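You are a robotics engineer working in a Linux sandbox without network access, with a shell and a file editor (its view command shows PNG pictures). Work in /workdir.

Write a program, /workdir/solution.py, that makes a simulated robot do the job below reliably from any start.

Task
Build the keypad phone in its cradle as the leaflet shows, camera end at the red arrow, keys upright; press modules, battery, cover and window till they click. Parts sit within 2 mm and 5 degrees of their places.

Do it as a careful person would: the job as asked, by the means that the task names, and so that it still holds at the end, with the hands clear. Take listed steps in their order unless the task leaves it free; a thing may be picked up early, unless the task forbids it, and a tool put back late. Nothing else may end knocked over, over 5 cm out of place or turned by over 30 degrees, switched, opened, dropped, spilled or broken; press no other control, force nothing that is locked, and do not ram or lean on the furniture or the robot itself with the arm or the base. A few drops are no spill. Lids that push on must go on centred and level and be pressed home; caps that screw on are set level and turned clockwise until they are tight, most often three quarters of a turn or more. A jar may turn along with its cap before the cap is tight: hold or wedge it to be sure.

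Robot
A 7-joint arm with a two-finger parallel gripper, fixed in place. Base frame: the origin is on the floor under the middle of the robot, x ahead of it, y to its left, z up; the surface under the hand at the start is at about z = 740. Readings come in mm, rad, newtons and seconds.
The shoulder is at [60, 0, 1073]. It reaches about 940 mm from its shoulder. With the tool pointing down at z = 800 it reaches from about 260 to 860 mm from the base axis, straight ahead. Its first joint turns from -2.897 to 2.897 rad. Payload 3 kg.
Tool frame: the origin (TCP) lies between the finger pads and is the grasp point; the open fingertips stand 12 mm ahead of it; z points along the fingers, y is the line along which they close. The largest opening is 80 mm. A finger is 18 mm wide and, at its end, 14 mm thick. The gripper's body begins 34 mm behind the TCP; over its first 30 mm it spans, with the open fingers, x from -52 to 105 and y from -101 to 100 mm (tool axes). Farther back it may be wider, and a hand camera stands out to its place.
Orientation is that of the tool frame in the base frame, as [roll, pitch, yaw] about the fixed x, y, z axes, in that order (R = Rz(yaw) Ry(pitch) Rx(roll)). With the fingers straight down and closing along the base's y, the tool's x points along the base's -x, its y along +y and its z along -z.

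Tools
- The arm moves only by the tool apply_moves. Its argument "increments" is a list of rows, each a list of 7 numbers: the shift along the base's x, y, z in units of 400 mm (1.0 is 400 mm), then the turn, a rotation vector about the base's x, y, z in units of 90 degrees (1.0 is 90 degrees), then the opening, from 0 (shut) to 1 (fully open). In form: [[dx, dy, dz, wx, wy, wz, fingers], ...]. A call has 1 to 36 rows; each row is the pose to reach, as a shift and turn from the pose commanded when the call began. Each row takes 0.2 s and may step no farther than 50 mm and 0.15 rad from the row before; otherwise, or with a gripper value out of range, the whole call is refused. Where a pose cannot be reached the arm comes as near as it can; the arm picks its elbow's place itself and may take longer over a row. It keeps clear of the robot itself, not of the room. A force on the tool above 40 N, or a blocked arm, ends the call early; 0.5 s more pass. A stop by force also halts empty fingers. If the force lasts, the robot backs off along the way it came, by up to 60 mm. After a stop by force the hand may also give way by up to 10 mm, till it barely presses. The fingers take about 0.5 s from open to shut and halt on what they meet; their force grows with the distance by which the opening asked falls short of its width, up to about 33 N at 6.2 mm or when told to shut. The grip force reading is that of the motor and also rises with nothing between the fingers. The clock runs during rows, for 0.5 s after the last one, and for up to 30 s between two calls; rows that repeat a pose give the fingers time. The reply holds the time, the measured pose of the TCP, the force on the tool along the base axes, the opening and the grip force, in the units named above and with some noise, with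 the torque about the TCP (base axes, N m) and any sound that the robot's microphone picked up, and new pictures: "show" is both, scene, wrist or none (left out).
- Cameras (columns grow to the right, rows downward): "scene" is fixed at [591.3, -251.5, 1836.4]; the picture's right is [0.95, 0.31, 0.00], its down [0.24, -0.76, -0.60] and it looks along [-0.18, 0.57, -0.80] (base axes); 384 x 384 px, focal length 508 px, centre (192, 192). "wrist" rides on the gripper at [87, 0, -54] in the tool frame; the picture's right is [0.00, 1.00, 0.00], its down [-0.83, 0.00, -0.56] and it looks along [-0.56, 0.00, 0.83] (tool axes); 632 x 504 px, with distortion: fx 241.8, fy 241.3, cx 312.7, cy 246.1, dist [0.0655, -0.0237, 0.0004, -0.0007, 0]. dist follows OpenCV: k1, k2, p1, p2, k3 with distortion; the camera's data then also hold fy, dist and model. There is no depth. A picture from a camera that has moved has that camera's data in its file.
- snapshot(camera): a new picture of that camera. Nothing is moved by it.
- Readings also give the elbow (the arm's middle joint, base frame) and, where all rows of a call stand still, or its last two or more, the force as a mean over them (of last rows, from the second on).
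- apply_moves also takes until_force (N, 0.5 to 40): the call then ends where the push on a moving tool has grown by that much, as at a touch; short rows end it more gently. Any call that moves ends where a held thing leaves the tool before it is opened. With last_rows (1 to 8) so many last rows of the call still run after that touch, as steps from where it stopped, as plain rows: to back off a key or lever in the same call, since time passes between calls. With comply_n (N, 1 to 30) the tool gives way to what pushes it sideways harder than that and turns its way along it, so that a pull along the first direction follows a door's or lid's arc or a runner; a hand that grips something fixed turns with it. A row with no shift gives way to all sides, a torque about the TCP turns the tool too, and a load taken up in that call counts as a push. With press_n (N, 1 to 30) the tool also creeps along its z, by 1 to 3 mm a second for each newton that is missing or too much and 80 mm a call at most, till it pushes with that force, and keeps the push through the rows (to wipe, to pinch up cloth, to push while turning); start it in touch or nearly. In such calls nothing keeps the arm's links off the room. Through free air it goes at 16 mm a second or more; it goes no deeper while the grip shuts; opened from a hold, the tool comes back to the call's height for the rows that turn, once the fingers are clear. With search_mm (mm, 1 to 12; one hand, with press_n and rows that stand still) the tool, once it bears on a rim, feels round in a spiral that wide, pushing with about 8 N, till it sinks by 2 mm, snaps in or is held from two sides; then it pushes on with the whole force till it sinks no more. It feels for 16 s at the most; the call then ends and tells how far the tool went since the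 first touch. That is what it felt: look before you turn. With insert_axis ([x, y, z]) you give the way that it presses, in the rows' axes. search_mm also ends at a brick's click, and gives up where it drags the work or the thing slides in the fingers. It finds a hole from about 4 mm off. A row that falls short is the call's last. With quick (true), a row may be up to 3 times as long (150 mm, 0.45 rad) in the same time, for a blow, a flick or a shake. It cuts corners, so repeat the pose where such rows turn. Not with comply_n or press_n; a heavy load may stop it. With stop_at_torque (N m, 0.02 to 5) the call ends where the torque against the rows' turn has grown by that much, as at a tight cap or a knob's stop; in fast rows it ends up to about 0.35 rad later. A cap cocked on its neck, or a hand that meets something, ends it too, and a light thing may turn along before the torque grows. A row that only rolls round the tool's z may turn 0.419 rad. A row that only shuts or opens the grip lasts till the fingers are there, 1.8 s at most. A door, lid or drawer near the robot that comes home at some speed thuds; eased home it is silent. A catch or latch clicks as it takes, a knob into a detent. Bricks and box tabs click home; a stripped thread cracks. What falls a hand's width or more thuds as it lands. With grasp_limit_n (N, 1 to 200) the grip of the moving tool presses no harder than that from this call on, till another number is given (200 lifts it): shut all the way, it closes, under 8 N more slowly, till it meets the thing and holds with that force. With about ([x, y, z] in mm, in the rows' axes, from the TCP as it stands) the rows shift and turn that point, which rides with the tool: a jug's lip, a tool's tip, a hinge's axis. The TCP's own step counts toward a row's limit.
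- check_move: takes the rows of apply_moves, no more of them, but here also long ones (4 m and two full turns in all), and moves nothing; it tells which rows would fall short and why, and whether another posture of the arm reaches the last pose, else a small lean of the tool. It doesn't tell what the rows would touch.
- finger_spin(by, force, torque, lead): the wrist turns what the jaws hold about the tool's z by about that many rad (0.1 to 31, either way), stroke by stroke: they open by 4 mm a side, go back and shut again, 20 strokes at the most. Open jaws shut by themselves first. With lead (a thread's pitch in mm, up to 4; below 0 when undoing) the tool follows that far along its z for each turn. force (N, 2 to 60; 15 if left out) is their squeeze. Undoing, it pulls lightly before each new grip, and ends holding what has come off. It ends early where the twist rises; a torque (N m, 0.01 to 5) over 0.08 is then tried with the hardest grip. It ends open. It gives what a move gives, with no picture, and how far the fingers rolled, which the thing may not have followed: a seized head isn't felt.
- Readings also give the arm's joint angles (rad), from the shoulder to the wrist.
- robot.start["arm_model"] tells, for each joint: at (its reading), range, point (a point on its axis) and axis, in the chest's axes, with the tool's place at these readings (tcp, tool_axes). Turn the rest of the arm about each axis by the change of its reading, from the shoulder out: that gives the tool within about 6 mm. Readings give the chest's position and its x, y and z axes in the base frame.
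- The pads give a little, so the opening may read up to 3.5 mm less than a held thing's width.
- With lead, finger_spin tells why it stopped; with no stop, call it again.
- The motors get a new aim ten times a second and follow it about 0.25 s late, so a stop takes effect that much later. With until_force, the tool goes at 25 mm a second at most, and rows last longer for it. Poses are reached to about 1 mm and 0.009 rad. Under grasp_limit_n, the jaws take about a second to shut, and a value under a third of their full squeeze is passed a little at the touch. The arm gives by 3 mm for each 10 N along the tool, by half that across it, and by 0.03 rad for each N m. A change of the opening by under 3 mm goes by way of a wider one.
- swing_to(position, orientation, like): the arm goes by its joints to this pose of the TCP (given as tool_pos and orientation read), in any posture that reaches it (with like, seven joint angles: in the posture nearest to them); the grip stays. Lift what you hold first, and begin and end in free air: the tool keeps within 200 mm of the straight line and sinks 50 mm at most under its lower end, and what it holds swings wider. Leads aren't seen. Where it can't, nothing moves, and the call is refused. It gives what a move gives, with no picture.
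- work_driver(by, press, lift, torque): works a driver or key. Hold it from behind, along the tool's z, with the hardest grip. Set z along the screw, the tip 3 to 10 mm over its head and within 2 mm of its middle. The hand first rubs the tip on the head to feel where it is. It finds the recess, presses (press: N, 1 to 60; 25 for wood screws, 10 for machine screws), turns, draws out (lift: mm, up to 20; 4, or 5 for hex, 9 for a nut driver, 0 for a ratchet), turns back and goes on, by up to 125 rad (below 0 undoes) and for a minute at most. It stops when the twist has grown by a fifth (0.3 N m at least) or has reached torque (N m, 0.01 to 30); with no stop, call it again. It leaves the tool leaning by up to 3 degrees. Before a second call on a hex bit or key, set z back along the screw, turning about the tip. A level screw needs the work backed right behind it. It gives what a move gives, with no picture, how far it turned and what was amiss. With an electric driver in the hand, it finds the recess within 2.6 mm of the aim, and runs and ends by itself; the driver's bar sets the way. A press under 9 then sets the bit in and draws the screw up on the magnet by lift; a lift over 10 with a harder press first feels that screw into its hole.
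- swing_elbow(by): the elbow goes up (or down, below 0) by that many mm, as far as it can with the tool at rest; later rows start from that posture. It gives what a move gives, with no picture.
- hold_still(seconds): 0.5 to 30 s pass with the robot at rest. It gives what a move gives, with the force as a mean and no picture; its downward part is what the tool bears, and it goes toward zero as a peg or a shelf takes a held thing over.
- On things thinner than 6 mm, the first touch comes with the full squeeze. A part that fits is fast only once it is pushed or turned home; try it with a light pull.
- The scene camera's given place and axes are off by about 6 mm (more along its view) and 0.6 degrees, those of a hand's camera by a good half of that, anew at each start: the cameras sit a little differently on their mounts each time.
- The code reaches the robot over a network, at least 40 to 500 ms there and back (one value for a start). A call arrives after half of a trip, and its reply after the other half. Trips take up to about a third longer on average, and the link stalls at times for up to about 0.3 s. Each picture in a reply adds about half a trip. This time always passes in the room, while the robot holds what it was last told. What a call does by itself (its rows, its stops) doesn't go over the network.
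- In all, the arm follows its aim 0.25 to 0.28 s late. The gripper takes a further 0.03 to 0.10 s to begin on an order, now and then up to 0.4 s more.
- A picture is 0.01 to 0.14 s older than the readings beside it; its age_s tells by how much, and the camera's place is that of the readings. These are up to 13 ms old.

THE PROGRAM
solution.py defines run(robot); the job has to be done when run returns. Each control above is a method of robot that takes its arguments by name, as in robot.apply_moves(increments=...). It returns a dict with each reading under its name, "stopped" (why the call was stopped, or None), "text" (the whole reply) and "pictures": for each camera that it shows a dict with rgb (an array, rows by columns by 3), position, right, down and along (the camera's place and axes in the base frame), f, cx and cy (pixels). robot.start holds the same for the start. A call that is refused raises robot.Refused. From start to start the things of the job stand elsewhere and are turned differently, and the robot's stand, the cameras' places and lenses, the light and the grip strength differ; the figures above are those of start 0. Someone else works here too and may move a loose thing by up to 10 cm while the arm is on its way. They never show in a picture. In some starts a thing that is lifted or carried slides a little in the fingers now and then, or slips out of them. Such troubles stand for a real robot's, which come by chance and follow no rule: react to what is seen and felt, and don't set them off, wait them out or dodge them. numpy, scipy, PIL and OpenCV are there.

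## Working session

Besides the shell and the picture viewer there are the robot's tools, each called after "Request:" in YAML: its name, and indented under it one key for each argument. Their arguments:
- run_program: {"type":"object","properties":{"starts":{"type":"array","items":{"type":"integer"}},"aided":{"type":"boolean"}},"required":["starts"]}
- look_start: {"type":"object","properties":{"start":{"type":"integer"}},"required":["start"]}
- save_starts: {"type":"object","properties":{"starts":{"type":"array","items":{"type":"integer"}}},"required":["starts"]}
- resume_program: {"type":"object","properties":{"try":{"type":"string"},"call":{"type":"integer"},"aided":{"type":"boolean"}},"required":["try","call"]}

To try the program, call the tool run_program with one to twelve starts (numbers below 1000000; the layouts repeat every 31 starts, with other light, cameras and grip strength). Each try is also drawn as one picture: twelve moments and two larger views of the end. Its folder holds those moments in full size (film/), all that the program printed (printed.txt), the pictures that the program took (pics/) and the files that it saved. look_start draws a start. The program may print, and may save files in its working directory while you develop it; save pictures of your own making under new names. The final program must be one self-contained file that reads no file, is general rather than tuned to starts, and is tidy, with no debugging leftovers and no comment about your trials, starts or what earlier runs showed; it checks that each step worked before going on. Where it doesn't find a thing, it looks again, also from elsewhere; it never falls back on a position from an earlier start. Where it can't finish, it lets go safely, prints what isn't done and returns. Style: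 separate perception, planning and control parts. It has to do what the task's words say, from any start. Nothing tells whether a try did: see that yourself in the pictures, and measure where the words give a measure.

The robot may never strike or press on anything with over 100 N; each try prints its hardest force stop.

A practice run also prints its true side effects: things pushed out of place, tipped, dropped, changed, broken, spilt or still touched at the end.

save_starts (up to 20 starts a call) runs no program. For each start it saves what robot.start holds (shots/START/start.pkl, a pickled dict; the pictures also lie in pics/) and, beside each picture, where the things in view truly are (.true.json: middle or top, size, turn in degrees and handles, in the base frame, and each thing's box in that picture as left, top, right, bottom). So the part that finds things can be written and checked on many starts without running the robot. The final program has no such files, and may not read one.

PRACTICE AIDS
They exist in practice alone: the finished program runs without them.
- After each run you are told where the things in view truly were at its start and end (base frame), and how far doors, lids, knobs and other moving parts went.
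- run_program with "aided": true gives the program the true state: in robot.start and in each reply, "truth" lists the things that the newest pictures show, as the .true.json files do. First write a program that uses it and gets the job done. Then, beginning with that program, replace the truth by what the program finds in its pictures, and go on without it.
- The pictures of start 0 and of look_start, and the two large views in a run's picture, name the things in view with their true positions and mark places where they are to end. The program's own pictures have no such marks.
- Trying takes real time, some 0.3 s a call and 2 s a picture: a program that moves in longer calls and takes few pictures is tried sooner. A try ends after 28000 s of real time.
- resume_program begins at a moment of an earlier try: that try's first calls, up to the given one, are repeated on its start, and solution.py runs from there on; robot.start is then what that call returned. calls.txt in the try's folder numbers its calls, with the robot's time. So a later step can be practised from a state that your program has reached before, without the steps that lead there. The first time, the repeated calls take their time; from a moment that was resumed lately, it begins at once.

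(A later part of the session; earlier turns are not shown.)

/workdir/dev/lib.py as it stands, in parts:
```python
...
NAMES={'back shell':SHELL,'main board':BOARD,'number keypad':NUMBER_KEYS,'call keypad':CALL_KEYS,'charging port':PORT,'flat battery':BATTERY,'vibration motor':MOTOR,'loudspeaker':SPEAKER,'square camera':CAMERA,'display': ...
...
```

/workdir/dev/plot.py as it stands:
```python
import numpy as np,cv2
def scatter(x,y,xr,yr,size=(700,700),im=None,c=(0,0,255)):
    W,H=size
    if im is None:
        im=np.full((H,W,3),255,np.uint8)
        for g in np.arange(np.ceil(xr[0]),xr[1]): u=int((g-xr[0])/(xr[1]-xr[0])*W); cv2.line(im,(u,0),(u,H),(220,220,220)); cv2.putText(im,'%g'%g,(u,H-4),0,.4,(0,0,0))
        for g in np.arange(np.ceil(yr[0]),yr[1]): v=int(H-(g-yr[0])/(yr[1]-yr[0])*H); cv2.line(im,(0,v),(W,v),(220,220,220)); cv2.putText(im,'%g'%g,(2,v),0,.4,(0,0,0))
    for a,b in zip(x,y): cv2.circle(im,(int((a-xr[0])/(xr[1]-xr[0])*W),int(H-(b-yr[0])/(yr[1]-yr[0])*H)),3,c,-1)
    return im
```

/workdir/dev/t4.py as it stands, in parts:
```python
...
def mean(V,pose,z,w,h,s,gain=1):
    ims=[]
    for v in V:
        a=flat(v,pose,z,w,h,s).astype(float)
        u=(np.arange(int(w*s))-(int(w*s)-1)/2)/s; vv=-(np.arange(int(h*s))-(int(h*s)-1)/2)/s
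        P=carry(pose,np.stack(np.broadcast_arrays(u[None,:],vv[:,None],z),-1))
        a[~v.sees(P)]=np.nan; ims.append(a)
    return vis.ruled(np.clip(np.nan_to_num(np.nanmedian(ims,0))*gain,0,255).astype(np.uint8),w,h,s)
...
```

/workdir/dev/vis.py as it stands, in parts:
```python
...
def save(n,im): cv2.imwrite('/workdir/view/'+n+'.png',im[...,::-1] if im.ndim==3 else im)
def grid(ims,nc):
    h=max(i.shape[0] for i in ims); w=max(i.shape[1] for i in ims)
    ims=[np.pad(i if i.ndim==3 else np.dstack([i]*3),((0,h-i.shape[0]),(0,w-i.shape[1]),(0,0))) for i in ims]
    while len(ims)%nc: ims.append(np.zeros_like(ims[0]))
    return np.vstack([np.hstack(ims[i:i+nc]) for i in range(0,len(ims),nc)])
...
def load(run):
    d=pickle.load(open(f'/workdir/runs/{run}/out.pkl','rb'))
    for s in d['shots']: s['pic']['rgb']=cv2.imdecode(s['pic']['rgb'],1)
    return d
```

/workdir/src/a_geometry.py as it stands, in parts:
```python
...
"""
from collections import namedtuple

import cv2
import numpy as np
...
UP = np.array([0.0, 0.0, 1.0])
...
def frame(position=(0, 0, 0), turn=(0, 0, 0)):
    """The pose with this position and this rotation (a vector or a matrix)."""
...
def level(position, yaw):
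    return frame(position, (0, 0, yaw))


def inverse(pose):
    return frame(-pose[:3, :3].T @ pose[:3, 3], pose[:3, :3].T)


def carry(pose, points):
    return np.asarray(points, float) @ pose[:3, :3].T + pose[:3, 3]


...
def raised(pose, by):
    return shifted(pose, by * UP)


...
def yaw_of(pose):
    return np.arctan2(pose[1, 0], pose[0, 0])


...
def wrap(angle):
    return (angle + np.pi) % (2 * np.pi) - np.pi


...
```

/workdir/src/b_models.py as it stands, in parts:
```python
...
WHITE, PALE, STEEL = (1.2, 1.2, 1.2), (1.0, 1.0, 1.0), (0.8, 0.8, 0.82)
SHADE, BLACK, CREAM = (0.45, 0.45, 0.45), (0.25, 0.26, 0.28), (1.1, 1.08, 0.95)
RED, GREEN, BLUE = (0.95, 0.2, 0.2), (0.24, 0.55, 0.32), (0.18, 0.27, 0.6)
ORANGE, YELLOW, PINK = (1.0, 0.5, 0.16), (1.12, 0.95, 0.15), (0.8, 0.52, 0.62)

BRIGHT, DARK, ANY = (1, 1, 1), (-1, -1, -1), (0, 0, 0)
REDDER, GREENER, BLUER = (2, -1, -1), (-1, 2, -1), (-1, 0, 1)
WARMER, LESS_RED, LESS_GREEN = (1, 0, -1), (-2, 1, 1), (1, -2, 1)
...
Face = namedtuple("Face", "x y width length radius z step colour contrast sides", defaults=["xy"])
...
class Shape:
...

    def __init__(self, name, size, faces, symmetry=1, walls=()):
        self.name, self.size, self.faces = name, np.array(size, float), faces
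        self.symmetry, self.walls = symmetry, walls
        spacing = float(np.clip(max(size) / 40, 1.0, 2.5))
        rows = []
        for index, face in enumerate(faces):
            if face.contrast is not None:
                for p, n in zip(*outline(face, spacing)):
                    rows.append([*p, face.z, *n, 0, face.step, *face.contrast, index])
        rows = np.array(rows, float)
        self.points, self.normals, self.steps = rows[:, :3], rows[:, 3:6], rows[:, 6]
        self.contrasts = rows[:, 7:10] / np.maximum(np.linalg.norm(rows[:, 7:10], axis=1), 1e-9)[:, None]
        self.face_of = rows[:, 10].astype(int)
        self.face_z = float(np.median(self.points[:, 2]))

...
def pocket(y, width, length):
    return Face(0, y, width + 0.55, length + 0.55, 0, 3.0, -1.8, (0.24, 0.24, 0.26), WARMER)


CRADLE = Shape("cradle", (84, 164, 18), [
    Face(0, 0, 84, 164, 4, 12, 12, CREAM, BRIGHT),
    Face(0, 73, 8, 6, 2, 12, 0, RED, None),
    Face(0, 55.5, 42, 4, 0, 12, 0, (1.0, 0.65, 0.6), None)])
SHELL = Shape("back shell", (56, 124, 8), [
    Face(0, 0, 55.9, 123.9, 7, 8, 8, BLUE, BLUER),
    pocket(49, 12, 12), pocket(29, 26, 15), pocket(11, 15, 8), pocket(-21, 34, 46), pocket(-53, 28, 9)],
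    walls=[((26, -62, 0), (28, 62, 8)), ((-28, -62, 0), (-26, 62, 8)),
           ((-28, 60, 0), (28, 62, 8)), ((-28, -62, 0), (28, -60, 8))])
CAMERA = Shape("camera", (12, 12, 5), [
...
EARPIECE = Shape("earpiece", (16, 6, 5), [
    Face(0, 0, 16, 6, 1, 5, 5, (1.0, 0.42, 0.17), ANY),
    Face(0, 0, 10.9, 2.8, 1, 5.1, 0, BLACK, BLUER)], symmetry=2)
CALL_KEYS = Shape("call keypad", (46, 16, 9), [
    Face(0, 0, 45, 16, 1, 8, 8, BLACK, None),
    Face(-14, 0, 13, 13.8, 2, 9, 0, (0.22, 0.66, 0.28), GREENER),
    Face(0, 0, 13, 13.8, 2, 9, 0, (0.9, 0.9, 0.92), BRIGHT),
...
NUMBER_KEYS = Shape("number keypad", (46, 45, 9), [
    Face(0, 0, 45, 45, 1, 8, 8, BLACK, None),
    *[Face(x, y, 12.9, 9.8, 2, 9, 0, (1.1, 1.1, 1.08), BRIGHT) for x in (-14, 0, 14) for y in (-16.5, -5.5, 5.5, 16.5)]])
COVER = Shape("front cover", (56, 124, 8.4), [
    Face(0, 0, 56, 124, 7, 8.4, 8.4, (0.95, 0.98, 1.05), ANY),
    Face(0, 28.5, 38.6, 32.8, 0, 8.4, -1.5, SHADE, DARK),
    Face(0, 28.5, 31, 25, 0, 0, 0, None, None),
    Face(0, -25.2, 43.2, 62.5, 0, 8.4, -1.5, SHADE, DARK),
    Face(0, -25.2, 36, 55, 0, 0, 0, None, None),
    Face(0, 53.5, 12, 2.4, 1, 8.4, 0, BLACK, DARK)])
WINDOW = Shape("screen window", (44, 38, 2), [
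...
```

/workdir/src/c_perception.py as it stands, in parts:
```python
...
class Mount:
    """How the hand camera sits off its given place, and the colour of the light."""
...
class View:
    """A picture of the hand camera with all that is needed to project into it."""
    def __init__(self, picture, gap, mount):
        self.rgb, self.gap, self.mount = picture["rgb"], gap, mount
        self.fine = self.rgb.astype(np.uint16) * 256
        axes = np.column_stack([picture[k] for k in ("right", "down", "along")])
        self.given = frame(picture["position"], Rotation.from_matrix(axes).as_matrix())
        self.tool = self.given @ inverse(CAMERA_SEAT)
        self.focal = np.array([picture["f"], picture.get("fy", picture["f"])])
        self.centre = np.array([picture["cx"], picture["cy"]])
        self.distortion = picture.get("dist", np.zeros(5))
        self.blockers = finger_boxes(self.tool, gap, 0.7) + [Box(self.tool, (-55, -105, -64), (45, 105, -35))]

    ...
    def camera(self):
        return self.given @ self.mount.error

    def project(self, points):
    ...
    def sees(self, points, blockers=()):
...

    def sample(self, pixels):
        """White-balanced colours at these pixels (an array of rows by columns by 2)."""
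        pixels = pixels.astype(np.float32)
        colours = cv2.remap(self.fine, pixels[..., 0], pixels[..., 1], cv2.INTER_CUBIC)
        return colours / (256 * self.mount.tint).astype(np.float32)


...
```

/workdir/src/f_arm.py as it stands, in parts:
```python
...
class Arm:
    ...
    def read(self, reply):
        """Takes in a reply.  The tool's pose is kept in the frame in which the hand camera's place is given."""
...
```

```bash
cd /workdir/dev; cat ../runs/013_start10/printed.txt; python3 - <<'E'
import pickle,numpy as np,cv2
from plot import scatter
np.set_printoptions(precision=2,suppress=True,linewidth=200)
o=pickle.load(open('/workdir/runs/013_start0/out.pkl','rb'))
p0=o[0][2]; c=np.zeros(3); prev=p0; D={}
for tag,d,p,ori,q,t in o[1:]:
    c=c+d[-1]
    D.setdefault(tag,[]).append(np.r_[c-(prev-p0),p-prev,p-p0-c,d[-1],c,p-p0]); prev=p
v=np.array(D['single']); im=im2=im3=None
for a,col in enumerate([(0,0,255),(0,160,0)]):
    m=v[:,9+a]!=0
    im=scatter(v[m,a]+v[:,6+a].mean(),v[m,3+a],(-4,4),(-4,4),im=im,c=col,size=(520,520))
    im2=scatter(v[m,9+a],v[m,3+a],(-4,4),(-4,4),im=im2,c=col,size=(520,520))
    im3=scatter(v[m,12+a],v[m,15+a],(-4,4),(-4,4),im=im3,c=col,size=(520,520))
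    print('coupling',v[~m,3+a].std())
cv2.imwrite('/workdir/view/a.png',np.hstack([im,im2,im3]))
for k,v in D.items():
    if 'blip' in k: print(k,np.array(v)[:,6+int(k.split()[2])])
E
```

```text
[360.5, 428.2, 1068.9]
0 14 [-0.15  0.38 -0.1 ] [-0.05 -0.02  2.1 ]
1 1 [ 0.09 -0.   -0.3 ] [0.09 0.2  2.  ]
0 5 [ 0.06  0.12 -0.1 ] [-0.34 -0.28  2.6 ]
1 5 [-0.1   0.09  0.2 ] [-0.1   0.09  2.4 ]
0 14 [0.02 0.26 0.2 ] [0.02 0.36 2.5 ]
1 0 [-0.12 -0.06  0.3 ] [-0.02  0.14  2.5 ]
0 6 [ 0.05  0.01 -0.6 ] [0.15 0.01 2.1 ]
1 6 [ 0.09 -0.05 -0.1 ] [ 0.29 -0.25  2.2 ]
0 9 [ 0.02 -0.05  0.1 ] [-0.38  0.05  2.4 ]
1 13 [-0.12  0.08  0.1 ] [-0.02  0.08  2.2 ]
0 10 [ 0.07  0.09 -0.5 ] [-0.13 -0.01  2.1 ]
1 4 [ 0.09 -0.05  0.1 ] [-0.01 -0.15  2.8 ]
0 8 [ 0.01 -0.15  0.7 ] [-0.19  0.15  2.6 ]
1 10 [ 0.   -0.05 -0.6 ] [ 0.2  -0.25  1.8 ]
0 0 [0.   0.07 0.9 ] [-0.2   0.07  2.7 ]
1 10 [-0.05 -0.05  0.1 ] [0.15 0.45 2.4 ]
coupling 0.44970360609331983
coupling 0.4419998743086793
blip 1.25 0 1 [0.4 0.4 0.2 0.6 0.6 0.6]
blip 1.25 0 -1 [0.5 0.4 0.4 0.1 0.2 0.2]
blip 1.25 1 1 [-0.1  0.3 -0.1  0.  -0.1  0.1]
blip 1.25 1 -1 [-0.3 -0.3 -0.2 -0.1  0.   0. ]
blip 2.5 0 1 [ 0.3  0.5 -0.1  0.3  0.4  0.4]
blip 2.5 0 -1 [ 0.   0.1 -0.1  0.5  0.   0. ]
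blip 2.5 1 1 [-0.1  0.1  0.6  0.5  0.3 -0.2]
blip 2.5 1 -1 [-0.4 -0.4 -0.4  0.  -0.5 -0.1]
blip 4 0 1 [0.3 0.2 0.4 0.2 0.6 0.3]
blip 4 0 -1 [ 0.   0.2 -0.2  0.1  0.   0.4]
blip 4 1 1 [-0.2  0.3  0.3  0.   0.   0.2]
blip 4 1 -1 [ 0.4  0.   0.  -0.1  0.3  0. ]
```

View /workdir/view/a.png

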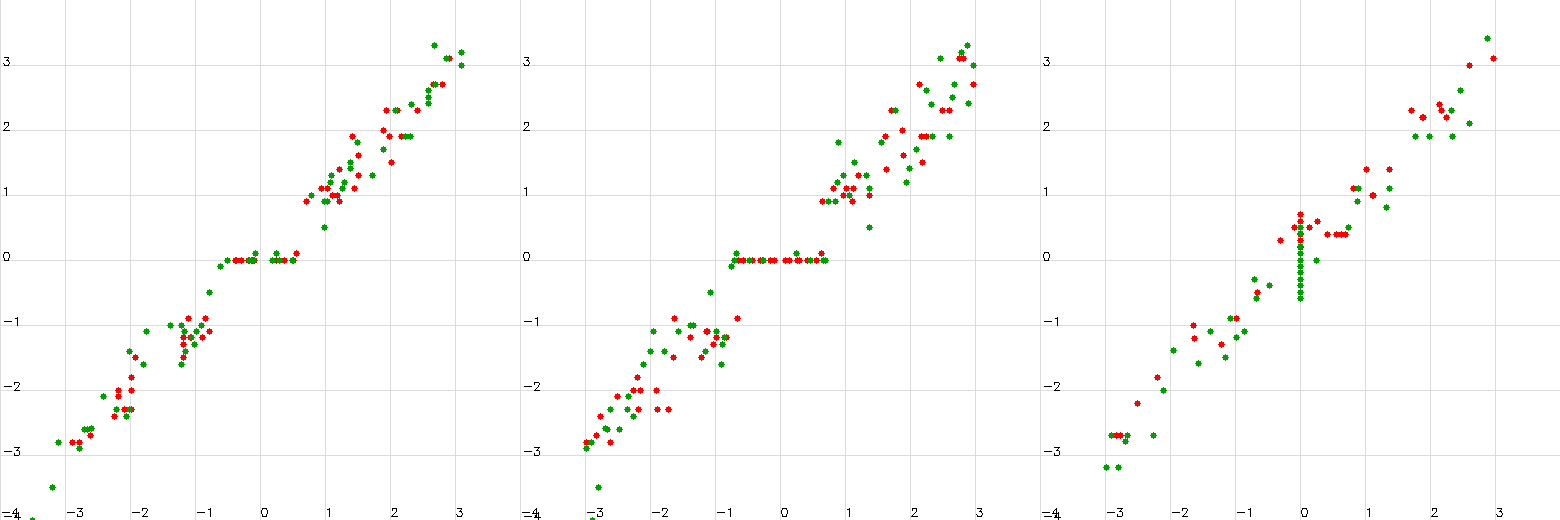

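```bash
cd /workdir; cat > src/d_search.py <<'E'
def grid_points(pose, half_width, half_length, scale):
    """A raster of points in the pose's xy plane, `scale` to the mm; columns run along x and rows along y."""
    x, y = (np.arange(-int(half * scale), int(half * scale) + 1) / scale for half in (half_width, half_length))
    return carry(pose, np.stack(np.broadcast_arrays(x[None, :], y[:, None], 0.0), -1))


def tones(colours, dark):
    """Brightness and two hues, on a log scale so that the strength of the light only shifts the first."""
    r, g, b = np.moveaxis(np.log(np.maximum(colours, 0) + dark), -1, 0)
    return np.stack([(r + g + b) / 3, 0.9 * (r - b), 1.2 * (g - (r + b) / 2)], -1).astype(np.float32)


def top_view(view, points, scale):
    """The tones that a view shows on a raster of points, and which of the points it sees."""
    distance = np.linalg.norm(points[len(points) // 2, points.shape[1] // 2] - view.camera[:3, 3])
    colours = view.sample(view.project(points), blur=0.4 * view.focal[0] / distance / scale)
    return tones(colours, 0.1 * view.white), view.sees(points)


@lru_cache(maxsize=4000)
def template(shape, yaw, scale):
    """How the shape looks from above when turned by yaw, and how much each tone counts."""
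    margin = max(3.0, 1.5 / scale)
    half = (np.abs(level((0, 0, 0), yaw)[:2, :2]) @ (shape.size[:2] / 2 + margin) * scale).astype(int) + 1
    x, y = ((np.arange(3 * (2 * n + 1)) - 3 * n - 1) / (3 * scale) for n in half)
    points = carry(level((0, 0, 0), -yaw), np.stack(np.broadcast_arrays(x[None, :], y[:, None], 0.0), -1))
    colours, weights = np.zeros(points.shape) + shape.surround, np.zeros(points.shape)
    weights[(np.abs(points[..., :2]) < shape.size[:2] / 2 + margin).all(-1)] = (1, 0, 0)
    for face in shape.faces:
        beyond = np.abs(points[..., :2] - (face.x, face.y)) - (face.width / 2, face.length / 2) + face.radius
        inside = np.linalg.norm(np.maximum(beyond, 0), axis=-1) <= face.radius
        colours[inside], weights[inside] = face.colour or PALE, (1, 1, 1) if face.colour else (0.3, 0, 0)
    colours, weights = (cv2.resize(a.astype(np.float32), tuple((2 * half + 1).tolist()), interpolation=cv2.INTER_AREA)
                        for a in (colours, weights))
    look = tones(cv2.GaussianBlur(colours, (3, 3), 0.5), 0.1)
    look[..., 0] -= np.average(look[..., 0], weights=weights[..., 0])
    return look, weights


def search(view, shape, centre, radius, yaws=None, scale=None, count=3):
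    """The best places for a level shape within the radius of the centre, as (score, pose); scores go up to 1."""
    scale = scale or float(np.clip(20 / np.sqrt(np.prod(shape.size[:2])), 0.3, 0.8))
    if yaws is None:
        steps = int(np.clip(max(shape.size) * scale, 24, 48)) // 4 * 4
        yaws = np.arange(steps // shape.symmetry) * 2 * np.pi / steps
    reach = radius + np.hypot(*shape.size[:2]) / 2 + 6 / scale + 3
    points = grid_points(frame(np.asarray(centre) + shape.face_z * UP), reach, reach, scale)
    image, seen = top_view(view, points, scale)
    if not seen.any():
        return []
    image[..., 0] -= np.median(image[seen][:, 0])
    image[~seen] = 0
    best, turned = np.full(seen.shape, -1.0, np.float32), np.zeros(seen.shape)
    for yaw in yaws:
        look, weights = template(shape, round(float(yaw), 2), scale)
        shared = cv2.matchTemplate(image, look * weights, cv2.TM_CCORR)
        mean = cv2.matchTemplate(image[..., 0], weights[..., 0], cv2.TM_CCORR)
        energy = cv2.matchTemplate(image * image, weights, cv2.TM_CCORR) - mean ** 2 / weights[..., 0].sum()
        score = 2 * shared / (energy + np.sum(weights * look * look))
        score = np.pad(score, [(n // 2, n // 2) for n in look.shape[:2]], constant_values=-1)
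        turned[score > best] = round(float(yaw), 2)
        best = np.maximum(best, score)
    best[~seen | (np.linalg.norm(points[..., :2] - centre[:2], axis=-1) > radius)] = -1
    found = []
    while len(found) < count and best.max() > 0:
        cell = np.unravel_index(best.argmax(), best.shape)
        found.append((float(best[cell]), level(points[cell] - shape.face_z * UP, turned[cell])))
        best[np.linalg.norm(points - points[cell], axis=-1) < max(shape.size) / 2] = -1
    return found


E
python3 - <<'E'
s=open('src/a_geometry.py').read()
s=s.replace("from collections import namedtuple\n","from collections import namedtuple\nfrom functools import lru_cache\n")
open('src/a_geometry.py','w').write(s)
s=open('src/b_models.py').read()
s=s.replace("symmetry=1, walls=()):","symmetry=1, walls=(), surround=0.85):").replace("self.symmetry, self.walls = symmetry, walls","self.symmetry, self.walls, self.surround = symmetry, walls, surround")
s=s.replace("(1.0, 0.65, 0.6), None)])","(1.0, 0.65, 0.6), None)], surround=0.5)")
s=s.replace("Face(0, 53.5, 12, 2.4, 1, 8.4, 0, BLACK, DARK)])","Face(0, 53.5, 12, 2.4, 1, 8.4, 0, BLACK, DARK)], surround=0.65)")
open('src/b_models.py','w').write(s)
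s=open('src/c_perception.py').read()
s=s.replace('''    def sample(self, pixels):''','''    def sample(self, pixels, blur=0.0):''')
s=s.replace("        colours = cv2.remap(self.fine, pixels","        image = cv2.GaussianBlur(self.fine, (0, 0), min(blur, 6)) if blur > 0.4 else self.fine\n        colours = cv2.remap(image, pixels")
s=s.replace("        self.fine = self.rgb.astype(np.uint16) * 256\n","        self.fine = self.rgb.astype(np.uint16) * 256\n        self.white = float(np.percentile(self.rgb[:320:4, ::4, 1], 75))\n")
open('src/c_perception.py','w').write(s)
E
cat > dev/t10.py <<'E'
from lib import *
import time
F=pickle.load(open('/workdir/dev/fits.pkl','rb'))
R={}
for run,(err,tint,poses) in F.items():
    d=load(run); m=Mount(); m.tint=tint
    V=[View(s['pic'],s['gap'],m) for s in d['shots'][:4]]
    t=time.time()
    c=search(V[0],CRADLE,np.r_[V[0].camera[:2,3],740],330); print(run,tint,'cradle',[(round(s,2),p[:2,3].round(),round(np.degrees(yaw_of(p)))) for s,p in c],d['mid'][:2].round())
    for n,sh in NAMES.items():
        z=744 if sh in(SHELL,COVER) else 754
        C=[]
        for v in V[1:]: C+=search(v,sh,np.r_[v.camera[:2,3],z],250)
        good=[(s,p) for s,p in C if np.linalg.norm(p[:2,3]-poses[n][:2,3])<10]; bad=[(s,p) for s,p in C if np.linalg.norm(p[:2,3]-poses[n][:2,3])>=10]
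        g=max(good,key=lambda x:x[0]) if good else (0,np.eye(4)); b=max(bad,key=lambda x:x[0]) if bad else (0,np.eye(4))
        near=min(poses,key=lambda k:np.linalg.norm(poses[k][:2,3]-b[1][:2,3]))
        dy=wrap((yaw_of(g[1])-yaw_of(poses[n]))*sh.symmetry)/sh.symmetry
        R.setdefault(n,[]).append('%.2f/%.2f %4.0f %s'%(g[0],b[0],np.degrees(dy),near[-5:] if np.linalg.norm(poses[near][:2,3]-b[1][:2,3])<60 else '  -  '))
    print(time.time()-t)
for n,r in R.items(): print('%16s'%n,' | '.join(r))
E
cd dev; python3 t10.py
```

```text
010_start10 [1.15 1.03 0.83] cradle [(0.73, array([415., 487.]), -45), (0.62, array([502.,  64.]), 37), (0.52, array([722., 197.]), -135)] [388. 448.]
58.27096605300903
010_start0 [1.08 1.01 0.92] cradle [(0.88, array([453., 526.]), -45), (0.57, array([196., 666.]), -60), (0.5, array([393., 466.]), 135)] [414. 501.]
47.39789843559265
010_start4 [1.09 1.   0.9 ] cradle [(0.85, array([450., 519.]), -45), (0.53, array([507., 409.]), -67), (0.53, array([390., 656.]), -37)] [412. 509.]
50.99577736854553
010_start7 [1.04 1.01 0.95] cradle [(0.86, array([484., 483.]), -45), (0.55, array([557.,  96.]), 45), (0.54, array([730., 586.]), -45)] [456. 464.]
59.28009653091431
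010_start18 [1.11 1.   0.88] cradle [(0.84, array([549., 486.]), -45), (0.57, array([292., 619.]), 128), (0.54, array([479., 616.]), -135)] [523. 478.]
57.05178999900818
010_start29 [1.03 1.01 0.96] cradle [(0.86, array([381., 520.]), -45), (0.61, array([321., 623.]), -45), (0.59, array([588., 680.]), -45)] [357. 500.]
61.406755447387695
      back shell 0.89/0.41   -4   -   | 0.93/0.35   -3   -   | 0.90/0.42    4   -   | 0.90/0.36   -4   -   | 0.87/0.32   -4 shell | 0.91/0.26   -0   -  
      main board 0.90/0.46    1   -   | 0.92/0.47    1   -   | 0.91/0.74   -4 board | 0.90/0.49    4   -   | 0.00/0.91   49 board | 0.88/0.45    4   -  
   number keypad 0.00/0.41   54 indow | 0.42/0.45  175 cover | 0.32/0.34 -175 eypad | 0.50/0.42  179 cover | 0.38/0.44   -5 cover | 0.46/0.34 -178 eypad
     call keypad 0.73/0.54   -2 eypad | 0.76/0.55   -5 eypad | 0.76/0.55    5 eypad | 0.76/0.61   -1 eypad | 0.77/0.58   -1 eypad | 0.80/0.56    2 eypad
   charging port 0.84/0.57    1   -   | 0.86/0.59   -3   -   | 0.86/0.63   -4   -   | 0.86/0.65    4   -   | 0.86/0.63    4   -   | 0.86/0.57    4  port
    flat battery 0.81/0.76    1   -   | 0.86/0.74   -3 cover | 0.85/0.74   -4   -   | 0.83/0.74    4 cover | 0.86/0.73    4 cover | 0.89/0.78    3 cover
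 vibration motor 0.00/0.72   46   -   | 0.00/0.76   57   -   | 0.00/0.76   41   -   | 0.00/0.76   49   -   | 0.00/0.76   49   -   | 0.00/0.76   48   -  
     loudspeaker 0.65/0.51    1 cover | 0.75/0.49   -3 cover | 0.66/0.46   -4 cover | 0.67/0.50    4 cover | 0.75/0.44    4 cover | 0.68/0.44    4 splay
   square camera 0.79/0.75    1   -   | 0.89/0.78  -33   -   | 0.85/0.80   -4   -   | 0.92/0.79    4   -   | 0.90/0.80    4   -   | 0.83/0.78  -42  port
         display 0.91/0.65   -6 eaker | 0.89/0.59   -5 eaker | 0.89/0.60    5 eaker | 0.90/0.61   -1 eaker | 0.86/0.61   -5 eaker | 0.90/0.56    2 eypad
        earpiece 0.80/0.69   -6   -   | 0.83/0.74   -5   -   | 0.85/0.74    5   -   | 0.86/0.75   -1   -   | 0.84/0.76   -5   -   | 0.82/0.74    2   -  
     front cover 0.53/0.37   -2   -   | 0.46/0.27   -2 eypad | 0.27/0.27   -4 eypad | 0.36/0.21    4 eypad | 0.38/0.22    5 shell | 0.23/0.17   -3 ttery
   screen window 0.68/0.49   -6 cover | 0.62/0.47   -5 cover | 0.71/0.46    5 ttery | 0.73/0.46   -1 cover | 0.62/0.56   -5 indow | 0.57/0.42    2 eypad
```

```bash
cd /workdir; cat > dev/t11.py <<'E'
from lib import *
F=pickle.load(open('/workdir/dev/fits.pkl','rb'))
ims=[]; C={}
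for run,(err,tint,poses) in F.items():
    d=load(run); m=Mount(); m.tint=tint; m.error=err
    V=[View(s['pic'],s['gap'],m) for s in d['shots'][1:4]]
    row=[]
    for n,sh in NAMES.items():
        v=min(V,key=lambda v:np.linalg.norm(v.camera[:2,3]-poses[n][:2,3]))
        mat=np.median(v.sample(v.project(grid_points(poses['flat battery' if v is V[0] else 'screen window' if v is V[2] else 'flat battery']@frame((0,0,-9)),40,40,.5))).reshape(-1,3),0)
        pts=grid_points(raised(poses[n],sh.face_z),sh.size[0]/2+8,sh.size[1]/2+8,2)
        im=v.sample(v.project(pts))/mat
        loc=carry(inverse(poses[n]),pts); lab=np.full(im.shape[:2],-1)
        for k,f in enumerate(sh.faces):
            b=np.abs(loc[...,:2]-(f.x,f.y))-(f.width/2,f.length/2); lab[(b<0).all(-1)]=k
        for k in range(-1,len(sh.faces)):
            msk=(lab==k); e=cv2.erode(msk.astype(np.uint8),np.ones((3,3)))>0
            if k==-1: msk&=(np.abs(loc[...,:2])<sh.size[:2]/2+3).all(-1)
            elif e.any(): msk=e
            if msk.any(): C.setdefault((n,k),[]).append(np.median(im[msk],0))
        if n in('front cover','number keypad','screen window','back shell'): row.append(np.clip(im[::-1]*170,0,255).astype(np.uint8))
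        if n=='display': print(run,mat,v.white)
    ims+=row
for (n,k),c in C.items():
    if k<6: print(n,k,np.median(c,0),np.std(c,0).mean().round(2),None if k<0 else NAMES[n].faces[k].colour)
save('a',grid(ims,8))
E
cd dev; python3 t11.py
```

```text
010_start10 [122.74 118.44 119.67] 163.0
010_start0 [123.03 116.14 106.17] 150.0
010_start4 [101.81  96.77  88.68] 137.0
010_start7 [118.23 108.54  97.34] 141.0
010_start18 [109.31 102.33  93.87] 132.0
010_start29 [154.53 141.32 125.93] 189.0
back shell -1 [0.44 0.44 0.5 ] 0.09 None
back shell 0 [0.19 0.25 0.46] 0.05 (0.18, 0.27, 0.6)
back shell 1 [0.18 0.19 0.23] 0.03 (0.24, 0.24, 0.26)
back shell 2 [0.19 0.2  0.22] 0.04 (0.24, 0.24, 0.26)
back shell 3 [0.18 0.19 0.24] 0.04 (0.24, 0.24, 0.26)
back shell 4 [0.21 0.21 0.22] 0.04 (0.24, 0.24, 0.26)
back shell 5 [0.18 0.19 0.22] 0.04 (0.24, 0.24, 0.26)
main board -1 [0.61 0.64 0.61] 0.05 None
main board 0 [0.24 0.42 0.29] 0.03 (0.24, 0.55, 0.32)
main board 1 [0.95 1.02 1.01] 0.17 (1.2, 1.2, 1.2)
main board 2 [0.24 0.49 0.32] 0.03 (0.24, 0.55, 0.32)
main board 3 [0.53 0.62 0.55] 0.04 (0.8, 0.8, 0.82)
main board 4 [0.23 0.48 0.3 ] 0.03 (0.24, 0.55, 0.32)
main board 5 [0.84 0.91 0.83] 0.14 (1.0, 1.0, 1.0)
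number keypad -1 [0.9  0.95 0.99] 0.15 None
number keypad 0 [0.6  0.63 0.64] 0.19 (0.25, 0.26, 0.28)
number keypad 1 [1.42 1.53 1.61] 0.21 (1.1, 1.1, 1.08)
number keypad 2 [1.38 1.48 1.56] 0.21 (1.1, 1.1, 1.08)
number keypad 3 [1.38 1.48 1.56] 0.21 (1.1, 1.1, 1.08)
number keypad 4 [1.4  1.5  1.58] 0.22 (1.1, 1.1, 1.08)
number keypad 5 [1.36 1.46 1.54] 0.2 (1.1, 1.1, 1.08)
call keypad -1 [1.01 1.07 1.12] 0.06 None
call keypad 0 [0.79 0.78 0.81] 0.07 (0.25, 0.26, 0.28)
call keypad 1 [0.46 1.06 0.62] 0.03 (0.22, 0.66, 0.28)
call keypad 2 [1.25 1.36 1.51] 0.07 (0.9, 0.9, 0.92)
call keypad 3 [1.38 0.52 0.54] 0.05 (0.95, 0.2, 0.2)
charging port -1 [0.9  0.86 0.86] 0.05 None
charging port 0 [0.95 0.39 0.39] 0.04 (0.95, 0.2, 0.2)
charging port 1 [1.26 1.28 1.37] 0.12 (1.0, 1.0, 1.0)
flat battery -1 [0.9  0.89 0.9 ] 0.02 None
flat battery 0 [1.21 1.22 1.27] 0.03 (1.2, 1.2, 1.2)
flat battery 1 [0.36 0.35 0.35] 0.03 (0.25, 0.26, 0.28)
flat battery 2 [1.42 1.33 0.79] 0.12 (1.1, 0.8, 0.3)
flat battery 3 [1.39 1.29 0.75] 0.09 (1.1, 0.8, 0.3)
flat battery 4 [1.37 1.25 0.71] 0.11 (1.1, 0.8, 0.3)
flat battery 5 [0.78 0.79 0.82] 0.01 (0.75, 0.75, 0.75)
vibration motor -1 [0.89 0.86 0.77] 0.08 None
vibration motor 0 [1.02 0.91 0.53] 0.07 (1.12, 0.95, 0.15)
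vibration motor 1 [0.96 0.94 0.91] 0.13 (1.0, 1.0, 1.0)
loudspeaker -1 [0.71 0.71 0.72] 0.04 None
loudspeaker 0 [0.32 0.31 0.31] 0.03 (0.25, 0.26, 0.28)
loudspeaker 1 [0.75 0.76 0.81] 0.04 (0.72, 0.72, 0.74)
square camera -1 [0.76 0.74 0.72] 0.08 None
square camera 0 [0.91 0.83 0.81] 0.1 (0.8, 0.8, 0.82)
square camera 1 [0.88 0.56 0.28] 0.05 (1.0, 0.5, 0.16)
display -1 [0.85 0.9  0.94] 0.05 None
display 0 [0.97 1.03 1.1 ] 0.11 (1.0, 1.0, 1.0)
display 1 [0.28 0.3  0.32] 0.02 (0.25, 0.26, 0.28)
earpiece -1 [1.08 1.01 1.01] 0.06 None
earpiece 0 [1.14 0.75 0.58] 0.04 (1.0, 0.42, 0.17)
earpiece 1 [0.53 0.32 0.23] 0.06 (0.25, 0.26, 0.28)
front cover -1 [0.72 0.74 0.76] 0.11 None
front cover 0 [0.86 0.91 0.99] 0.15 (0.95, 0.98, 1.05)
front cover 1 [0.48 0.5  0.51] 0.12 (0.45, 0.45, 0.45)
front cover 2 [0.72 0.75 0.76] 0.16 None
front cover 3 [0.49 0.5  0.51] 0.11 (0.45, 0.45, 0.45)
front cover 4 [0.82 0.83 0.84] 0.16 None
front cover 5 [0.31 0.32 0.32] 0.09 (0.25, 0.26, 0.28)
screen window -1 [0.77 0.81 0.82] 0.02 None
screen window 0 [0.3  0.29 0.28] 0.07 (0.18, 0.19, 0.2)
screen window 1 [0.97 0.73 0.83] 0.02 None
```

View /workdir/view/a.png

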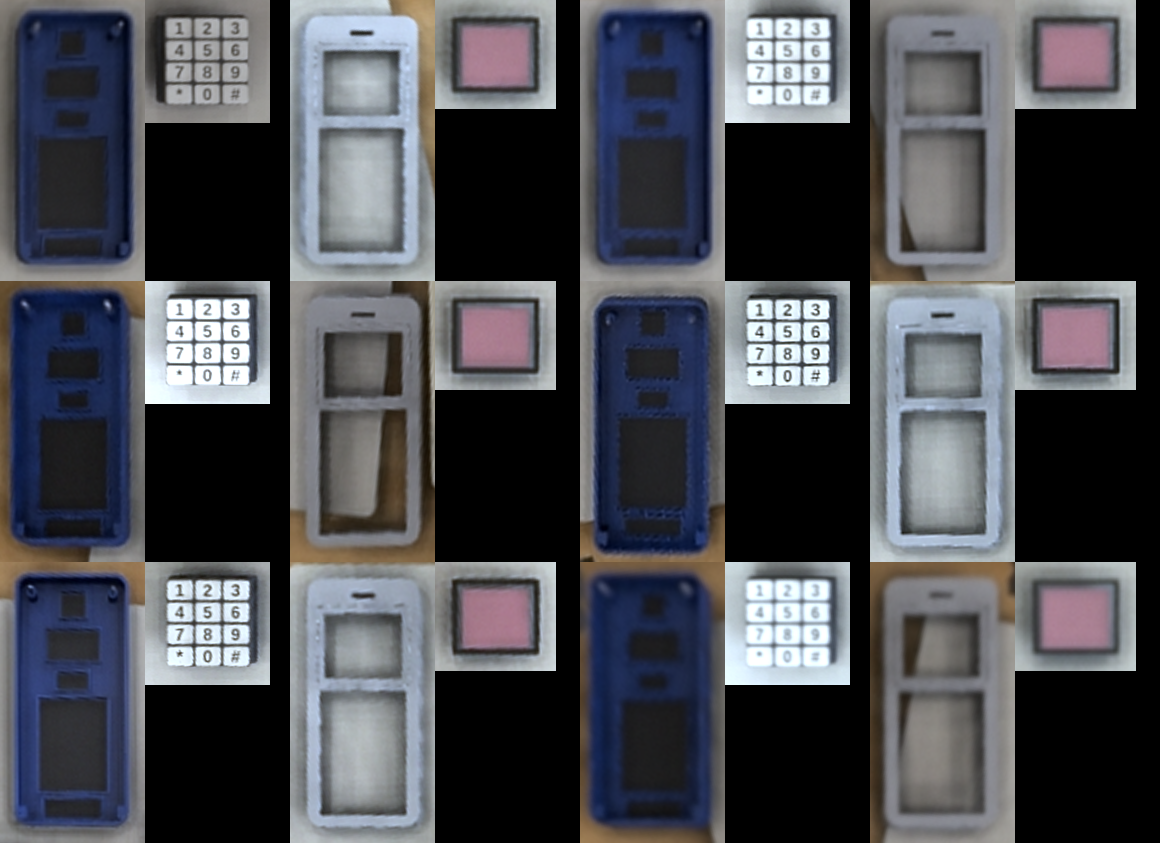

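```bash
cd /workdir/dev; cat > t12.py <<'E'
from lib import *
import cProfile,pstats
F=pickle.load(open('/workdir/dev/fits.pkl','rb'))
run='010_start4'; err,tint,poses=F[run]
d=load(run); m=Mount(); m.tint=tint
V=[View(s['pic'],s['gap'],m) for s in d['shots'][:4]]
def f():
    for n,sh in NAMES.items(): search(V[2],sh,np.r_[V[2].camera[:2,3],754],250)
cProfile.run('f()','/tmp/p'); pstats.Stats('/tmp/p').sort_stats('tottime').print_stats(8)
print(cv2.getNumThreads(),cv2.__version__)
import time
a=np.random.rand(450,450,3).astype('f'); t=np.random.rand(25,25,3).astype('f')
for name,g in [('mt3',lambda:cv2.matchTemplate(a,t,cv2.TM_CCORR)),('mt1',lambda:cv2.matchTemplate(a[...,0].copy(),t[...,0].copy(),cv2.TM_CCORR)),('f2d',lambda:cv2.filter2D(a[...,0].copy(),-1,t[...,0].copy())),('dft',lambda:cv2.dft(a[...,0].copy())),('box',lambda:cv2.boxFilter(a,-1,(25,25))),('warp',lambda:cv2.warpAffine(a,np.array([[.8,.6,0],[-.6,.8,0]]),(450,450)))]:
    t0=time.time(); [g() for _ in range(20)]; print(name,(time.time()-t0)*50,'ms')
E
python3 t12.py | tail -26
```

```text
Tue Dec 22 00:19:36 2026    /tmp/p

         75209 function calls in 22.691 seconds

   Ordered by: internal time
   List reduced from 145 to 8 due to restriction <8>

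   ncalls  tottime  percall  cumtime  percall filename:lineno(function)
      786   13.626    0.017   13.626    0.017 {matchTemplate}
     3984    2.595    0.001    2.595    0.001 {method 'reduce' of 'numpy.ufunc' objects}
      262    1.760    0.007    3.208    0.012 /workdir/src/d_search.py:20(template)
       91    1.273    0.014    3.378    0.037 /workdir/src/a_geometry.py:88(hidden_by)
      483    0.837    0.002    0.837    0.002 /workdir/src/a_geometry.py:38(carry)
       13    0.765    0.059   22.676    1.744 /workdir/src/d_search.py:40(search)
       26    0.415    0.016    0.621    0.024 /workdir/src/c_perception.py:50(project)


2 4.12.0
mt3 40.10019302368164 ms
mt1 4.4992804527282715 ms
f2d 12.195158004760742 ms
dft 2.53218412399292 ms
box 4.641902446746826 ms
warp 7.692992687225342 ms
```

```bash
cd /workdir; cat > src/d_search.py <<'E'
def grid_points(pose, half_width, half_length, scale):
    """A raster of points in the pose's xy plane, `scale` to the mm; columns run along x and rows along y."""
    x, y = (np.arange(-int(half * scale), int(half * scale) + 1) / scale for half in (half_width, half_length))
    return pose[:3, 3] + x[None, :, None] * pose[:3, 0] + y[:, None, None] * pose[:3, 1]


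def tones(colours, dark):
    """Brightness and two hues, on a log scale so that the strength of the light only shifts the first."""
    r, g, b = np.moveaxis(np.log(np.maximum(colours, 0) + dark), -1, 0)
    return np.array([(r + g + b) / 3, 0.9 * (r - b), 1.2 * (g - (r + b) / 2)], np.float32)


def top_view(view, points, scale):
    """The tones that a view shows on a raster of points, and which of the points it sees."""
    distance = np.linalg.norm(points[len(points) // 2, points.shape[1] // 2] - view.camera[:3, 3])
    colours = view.sample(view.project(points), blur=0.4 * view.focal[0] / distance / scale)
    seen = view.sees(points[::3, ::3]).repeat(3, 0).repeat(3, 1)[:len(points), :points.shape[1]]
    return tones(colours, 0.07 * view.white), seen


@lru_cache(maxsize=100)
def painting(shape, scale):
    """The shape's colours from above, and how much brightness and hue count at each point."""
    half = shape.size[:2] / 2 + max(3.0, 1.5 / scale)
    points = grid_points(np.eye(4), *(half + 1 / scale), 4 * scale)[..., :2]
    layers = np.zeros((*points.shape[:2], 5), np.float32)
    layers[..., :3], layers[..., 3] = shape.surround, (np.abs(points) < half).all(-1)
    for face in shape.faces:
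        beyond = np.abs(points - (face.x, face.y)) - (face.width / 2, face.length / 2) + face.radius
        inside = np.linalg.norm(np.maximum(beyond, 0), axis=-1) <= face.radius
        layers[inside] = (*face.colour, 1, 1) if face.colour else (0.9, 0.9, 0.9, 0.3, 0)
    return cv2.GaussianBlur(layers, (0, 0), 2.2)


def template(shape, yaw, scale):
    """The painting turned by yaw: its tones, and the weights of brightness and hue."""
    layers, turn = painting(shape, scale), level((0, 0, 0), yaw)[:2, :2]
    middle = (np.array(layers.shape[1::-1]) - 1) / 2
    half = (np.abs(turn) @ middle / 4).astype(int)
    layers = cv2.warpAffine(layers, np.c_[turn / 4, half - turn @ middle / 4], tuple((2 * half + 1).tolist()))
    look, light, hue = tones(layers[..., :3], 0.1), layers[..., 3].copy(), layers[..., 4].copy()
    look[0] -= np.average(look[0], weights=light)
    return look, light, hue


def slide(image, kernel):
    sums = cv2.matchTemplate(image, kernel, cv2.TM_CCORR)
    return np.pad(sums, [(n // 2, n // 2) for n in kernel.shape])


def search(view, shape, centre, radius, yaws=None, scale=None, count=3):
    """The best places for a level shape within the radius of the centre, as (score, pose).

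    The score is 1 for a perfect likeness and 0 where bare ground explains the picture as well."""
    scale = scale or float(np.clip(22 / np.sqrt(np.prod(shape.size[:2])), 0.3, 0.8))
    if yaws is None:
        steps = int(np.clip(max(shape.size) * scale, 16, 48)) // 4 * 4
        yaws = np.arange(steps // shape.symmetry) * 2 * np.pi / steps
    reach = radius + np.hypot(*shape.size[:2]) / 2 + 5 / scale + 5
    points = grid_points(frame(centre + shape.face_z * UP), reach, reach, scale)
    (bright, *hues), seen = top_view(view, points, scale)
    if not seen.any():
        return []
    bright = np.where(seen, bright - np.median(bright[seen]), np.float32(0))
    window = int(min(2.5 * max(shape.size) * scale, 100)) * 2 // 2 | 1
    ground = [cv2.medianBlur(np.clip(128 + 100 * h, 0, 255).astype(np.uint8), window) / np.float32(100) - 1.28 for h in hues]
    vivid, distinct = sum(h * h for h in hues), sum((h - g) ** 2 for h, g in zip(hues, ground))
    best, turned = np.zeros(seen.shape, np.float32), np.zeros(seen.shape)
    for yaw in yaws:
        look, light, hue = template(shape, yaw, scale)
        own = np.sum(light * look[0] ** 2) + np.sum(hue * look[1:] ** 2)
        spread = slide(bright * bright, light) - slide(bright, light) ** 2 / light.sum()
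        shared = slide(bright, light * look[0]) + sum(slide(h, hue * t) for h, t in zip(hues, look[1:]))
        off_ground = own + sum(g * (g * hue.sum() - 2 * np.sum(hue * t)) for g, t in zip(ground, look[1:]))
        score = 1 - (spread + slide(vivid, hue) + own - 2 * shared) / (spread + slide(distinct, hue) + off_ground)
        turned[score > best] = yaw
        best = np.maximum(best, score)
    best[~seen | (np.linalg.norm(points[..., :2] - centre[:2], axis=-1) > radius)] = 0
    found = []
    while len(found) < count and best.max() > 0:
        cell = np.unravel_index(best.argmax(), best.shape)
        found.append((float(best[cell]), level(points[cell] - shape.face_z * UP, turned[cell])))
        best[np.linalg.norm(points - points[cell], axis=-1) < max(shape.size) / 2] = 0
    return found


E
python3 - <<'E'
s=open('src/b_models.py').read()
s=s.replace("BLACK, CREAM = (0.45, 0.45, 0.45), (0.25, 0.26, 0.28)","BLACK, CREAM = (0.5, 0.5, 0.5), (0.25, 0.26, 0.28)")
s=s.replace("(0.24, 0.55, 0.32), (0.18, 0.27, 0.6)","(0.24, 0.49, 0.3), (0.19, 0.26, 0.5)")
s=s.replace("(0.24, 0.24, 0.26), WARMER","(0.2, 0.2, 0.22), WARMER")
s=s.replace("(1.0, 0.5, 0.16), (1.12, 0.95, 0.15)","(0.9, 0.52, 0.2), (1.05, 0.92, 0.3)")
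s=s.replace("RED, GREEN, BLUE = (0.95, 0.2, 0.2)","RED, GREEN, BLUE = (0.95, 0.28, 0.28)")
s=s.replace("(0.22, 0.66, 0.28), GREENER","(0.3, 0.75, 0.38), GREENER")
s=s.replace('''    Face(0, 0, 45, 45, 1, 8, 8, BLACK, None),
    *[Face(x, y, 12.9, 9.8, 2, 9, 0, (1.1, 1.1, 1.08), BRIGHT) for x in (-14, 0, 14) for y in (-16.5, -5.5, 5.5, 16.5)]])''','''    Face(0, 0, 44, 45, 1, 8, 8, BLACK, None),
    *[face for x in (-14, 0, 14) for y in (-16.5, -5.5, 5.5, 16.5)
      for face in (Face(x, y, 12.9, 9.8, 2, 9, 0, WHITE, BRIGHT), Face(x, y, 3.5, 5.5, 1, 9, 0, (0.7, 0.7, 0.7), None))]],
    symmetry=2)''')
s=s.replace("Face(0, 0, 45, 16, 1, 8, 8, BLACK, None)","Face(0, 0, 44, 16, 1, 8, 8, BLACK, None)")
s=s.replace("(0.95, 0.98, 1.05), ANY)","(0.9, 0.92, 0.98), ANY)").replace("surround=0.65","surround=0.72")
s=s.replace("(1.0, 0.42, 0.17), ANY","(1.0, 0.5, 0.25), ANY")
s=s.replace("((-28, -62, 0), (28, -60, 8))])","((-28, -62, 0), (28, -60, 8))], surround=0.55)")
open('src/b_models.py','w').write(s)
E
cd dev; python3 t10.py
```

```text
010_start10 [1.15 1.03 0.83] cradle [(0.76, array([415., 487.]), -45), (0.61, array([505.,  64.]), 38), (0.49, array([488., 551.]), -135)] [388. 448.]
23.9409396648407
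010_start0 [1.08 1.01 0.92] cradle [(0.81, array([453., 526.]), -45), (0.76, array([199., 666.]), -60), (0.49, array([356., 849.]), -150)] [414. 501.]
19.311026573181152
010_start4 [1.09 1.   0.9 ] cradle [(0.8, array([450., 519.]), -45), (0.47, array([597., 156.]), -135), (0.47, array([627., 346.]), -45)] [412. 509.]
22.277432203292847
010_start7 [1.04 1.01 0.95] cradle [(0.78, array([484., 483.]), -45), (0.5, array([557.,  93.]), 45), (0.48, array([730., 586.]), -45)] [456. 464.]
22.46802282333374
010_start18 [1.11 1.   0.88] cradle [(0.77, array([549., 486.]), -45), (0.6, array([292., 619.]), -45), (0.51, array([362., 869.]), 172)] [523. 478.]
21.39981961250305
010_start29 [1.03 1.01 0.96] cradle [(0.8, array([381., 520.]), -45), (0.53, array([588., 680.]), -45), (0.47, array([138., 640.]), 128)] [357. 500.]
22.38667607307434
      back shell 0.86/0.57   -4 board | 0.92/0.42   -3   -   | 0.92/0.48    4   -   | 0.91/0.45   -3   -   | 0.90/0.54   -4   -   | 0.95/0.38   -0 shell
      main board 0.90/0.60    1 board | 0.93/0.58    1   -   | 0.90/0.71   -4 board | 0.90/0.50    4   -   | 0.00/0.91   49 board | 0.89/0.47    3   -  
   number keypad 0.00/0.70   54   -   | 0.00/0.70   40   -   | 0.00/0.63   50   -   | 0.00/0.66   44   -   | 0.00/0.68   55 board | 0.00/0.62   46   -  
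     call keypad 0.76/0.62    4 eypad | 0.80/0.56   -0 eypad | 0.78/0.56    0 eypad | 0.75/0.63    4 eypad | 0.77/0.63    5 eypad | 0.82/0.57   -4 eypad
   charging port 0.84/0.62   -8  port | 0.85/0.60    3  port | 0.86/0.64    5   -   | 0.83/0.64   -5   -   | 0.83/0.62   -5   -   | 0.84/0.60   -6  port
    flat battery 0.84/0.79    1   -   | 0.85/0.80   -3   -   | 0.85/0.77   -5   -   | 0.81/0.80    4   -   | 0.83/0.80    4   -   | 0.89/0.77    3 cover
 vibration motor 0.62/0.79    1 shell | 0.00/0.81   57 shell | 0.00/0.84   41 shell | 0.00/0.82   49 shell | 0.00/0.82   49 shell | 0.00/0.79   48 shell
     loudspeaker 0.55/0.74   -8 shell | 0.78/0.70    3 shell | 0.65/0.69    5 shell | 0.70/0.73   -5 shell | 0.76/0.65   -5 shell | 0.69/0.58   -6 shell
   square camera 0.87/0.74    1   -   | 0.91/0.73   12   -   | 0.86/0.75   -5 shell | 0.90/0.70    4 shell | 0.89/0.72    4   -   | 0.85/0.73    3 piece
         display 0.92/0.65   -0 eaker | 0.90/0.61    4 eaker | 0.90/0.60   -4 eaker | 0.85/0.62    8 eaker | 0.89/0.61    1 eaker | 0.87/0.63   -8 shell
        earpiece 0.85/0.72    9   -   | 0.82/0.73   -5 shell | 0.85/0.76    5 shell | 0.81/0.72   -1 shell | 0.79/0.73  -12  port | 0.81/0.72    2 ttery
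     front cover 0.46/0.57   -2 board | 0.53/0.67   -2   -   | 0.27/0.49   -4 indow | 0.59/0.66    4   -   | 0.57/0.61    5   -   | 0.37/0.42   -4   -  
   screen window 0.87/0.59    0 cover | 0.71/0.44    4 cover | 0.76/0.44   -4   -   | 0.60/0.44    8   -   | 0.80/0.70    1 indow | 0.56/0.48   -7 cover
```

```bash
cd /workdir; python3 - <<'E'
s=open('src/d_search.py').read()
s=s.replace('''        score = 1 - (spread + slide(vivid, hue) + own - 2 * shared) / (spread + slide(distinct, hue) + off_ground)
''','''        coloured = slide(vivid, hue) + own
        score = 1 - (spread + coloured - 2 * shared) / (spread + np.minimum(coloured, slide(distinct, hue) + off_ground))
''')
s=s.replace("    scale = scale or float(np.clip(22 / np.sqrt(np.prod(shape.size[:2])), 0.3, 0.8))","    scale = scale or shape.scale")
open('src/d_search.py','w').write(s)
s=open('src/b_models.py').read()
s=s.replace("walls=(), surround=0.85):","walls=(), surround=0.85, scale=None):")
s=s.replace("        spacing = float(","        self.scale = scale or float(np.clip(22 / np.sqrt(size[0] * size[1]), 0.3, 0.8))\n        spacing = float(")
s=s.replace("    symmetry=2)\nCOVER","    symmetry=2, scale=0.8)\nCOVER").replace("surround=0.72","surround=0.72, scale=0.4")
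open('src/b_models.py','w').write(s)
E
cd dev; sed -i 's/<10\]/<14]/; s/>=10\]/>=14]/' t10.py; python3 t10.py
```

```text
010_start10 [1.15 1.03 0.83] cradle [(0.75, array([415., 487.]), -45), (0.61, array([505.,  64.]), 38), (0.49, array([282., 367.]), -45)] [388. 448.]
27.600510597229004
010_start0 [1.08 1.01 0.92] cradle [(0.81, array([453., 526.]), -45), (0.56, array([196., 666.]), -60), (0.4, array([203., 582.]), 30)] [414. 501.]
25.570762395858765
010_start4 [1.09 1.   0.9 ] cradle [(0.8, array([450., 519.]), -45), (0.47, array([597., 156.]), -135), (0.47, array([727., 609.]), 135)] [412. 509.]
25.380043745040894
010_start7 [1.04 1.01 0.95] cradle [(0.78, array([484., 483.]), -45), (0.5, array([557.,  93.]), 45), (0.48, array([730., 586.]), -45)] [456. 464.]
25.155408143997192
010_start18 [1.11 1.   0.88] cradle [(0.77, array([549., 486.]), -45), (0.57, array([292., 619.]), -45), (0.45, array([646., 736.]), -45)] [523. 478.]
26.457494497299194
010_start29 [1.03 1.01 0.96] cradle [(0.8, array([381., 520.]), -45), (0.53, array([588., 680.]), -45), (0.47, array([138., 640.]), 128)] [357. 500.]
25.650646686553955
      back shell 0.86/0.35   -4   -   | 0.90/0.31   -3 shell | 0.89/0.38    4   -   | 0.89/0.33   -3   -   | 0.88/0.30   -4 shell | 0.93/0.25   -0   -  
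      main board 0.90/0.47    1   -   | 0.93/0.49    1   -   | 0.90/0.49   -4   -   | 0.90/0.50    4   -   | 0.91/0.51    4   -   | 0.89/0.47    3   -  
   number keypad 0.00/0.40   54 eypad | 0.60/0.39   -0 eypad | 0.53/0.41    0 eypad | 0.44/0.36    4 eypad | 0.40/0.31    5 eypad | 0.48/0.30   -4 eypad
     call keypad 0.75/0.59    4 eypad | 0.80/0.56   -0 eypad | 0.78/0.56    0 eypad | 0.75/0.63    4 eypad | 0.77/0.63    5 eypad | 0.82/0.57   -4 eypad
   charging port 0.82/0.61   -8   -   | 0.85/0.60    3  port | 0.86/0.64    5   -   | 0.83/0.64   -5   -   | 0.83/0.62   -5   -   | 0.84/0.60   -6  port
    flat battery 0.83/0.75    1   -   | 0.85/0.75   -3 cover | 0.85/0.73   -5 cover | 0.81/0.75    4 cover | 0.83/0.74    4 cover | 0.89/0.77    3 cover
 vibration motor 0.58/0.71    1   -   | 0.00/0.70   57  port | 0.00/0.72   41  port | 0.00/0.67   49  port | 0.00/0.73   49   -   | 0.00/0.70   48   -  
     loudspeaker 0.55/0.50   -8 cover | 0.77/0.47    3 cover | 0.64/0.44    5 indow | 0.68/0.44   -5 splay | 0.75/0.47   -5 cover | 0.67/0.44   -6 cover
   square camera 0.85/0.74    1   -   | 0.91/0.73   12   -   | 0.86/0.74   -5   -   | 0.90/0.70    4 piece | 0.89/0.72    4   -   | 0.85/0.73    3 piece
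         display 0.92/0.65   -0 eaker | 0.90/0.60    4 eaker | 0.90/0.60   -4 eaker | 0.85/0.61    8 eaker | 0.89/0.61    1 eaker | 0.87/0.57   -8 eaker
        earpiece 0.83/0.71    9   -   | 0.82/0.69   -5 ttery | 0.85/0.71    5  port | 0.81/0.72   -1   -   | 0.79/0.73  -12  port | 0.81/0.72    2 ttery
     front cover 0.72/0.36    0   -   | 0.50/0.18   -2 indow | 0.36/0.16    1 eypad | 0.65/0.13   -1   -   | 0.64/0.27    2 cover | 0.33/0.14   -1 indow
   screen window 0.87/0.59    0 cover | 0.71/0.43    4 cover | 0.76/0.38   -4 ttery | 0.60/0.42    8 cover | 0.80/0.51    1 cover | 0.55/0.47   -7 cover
```

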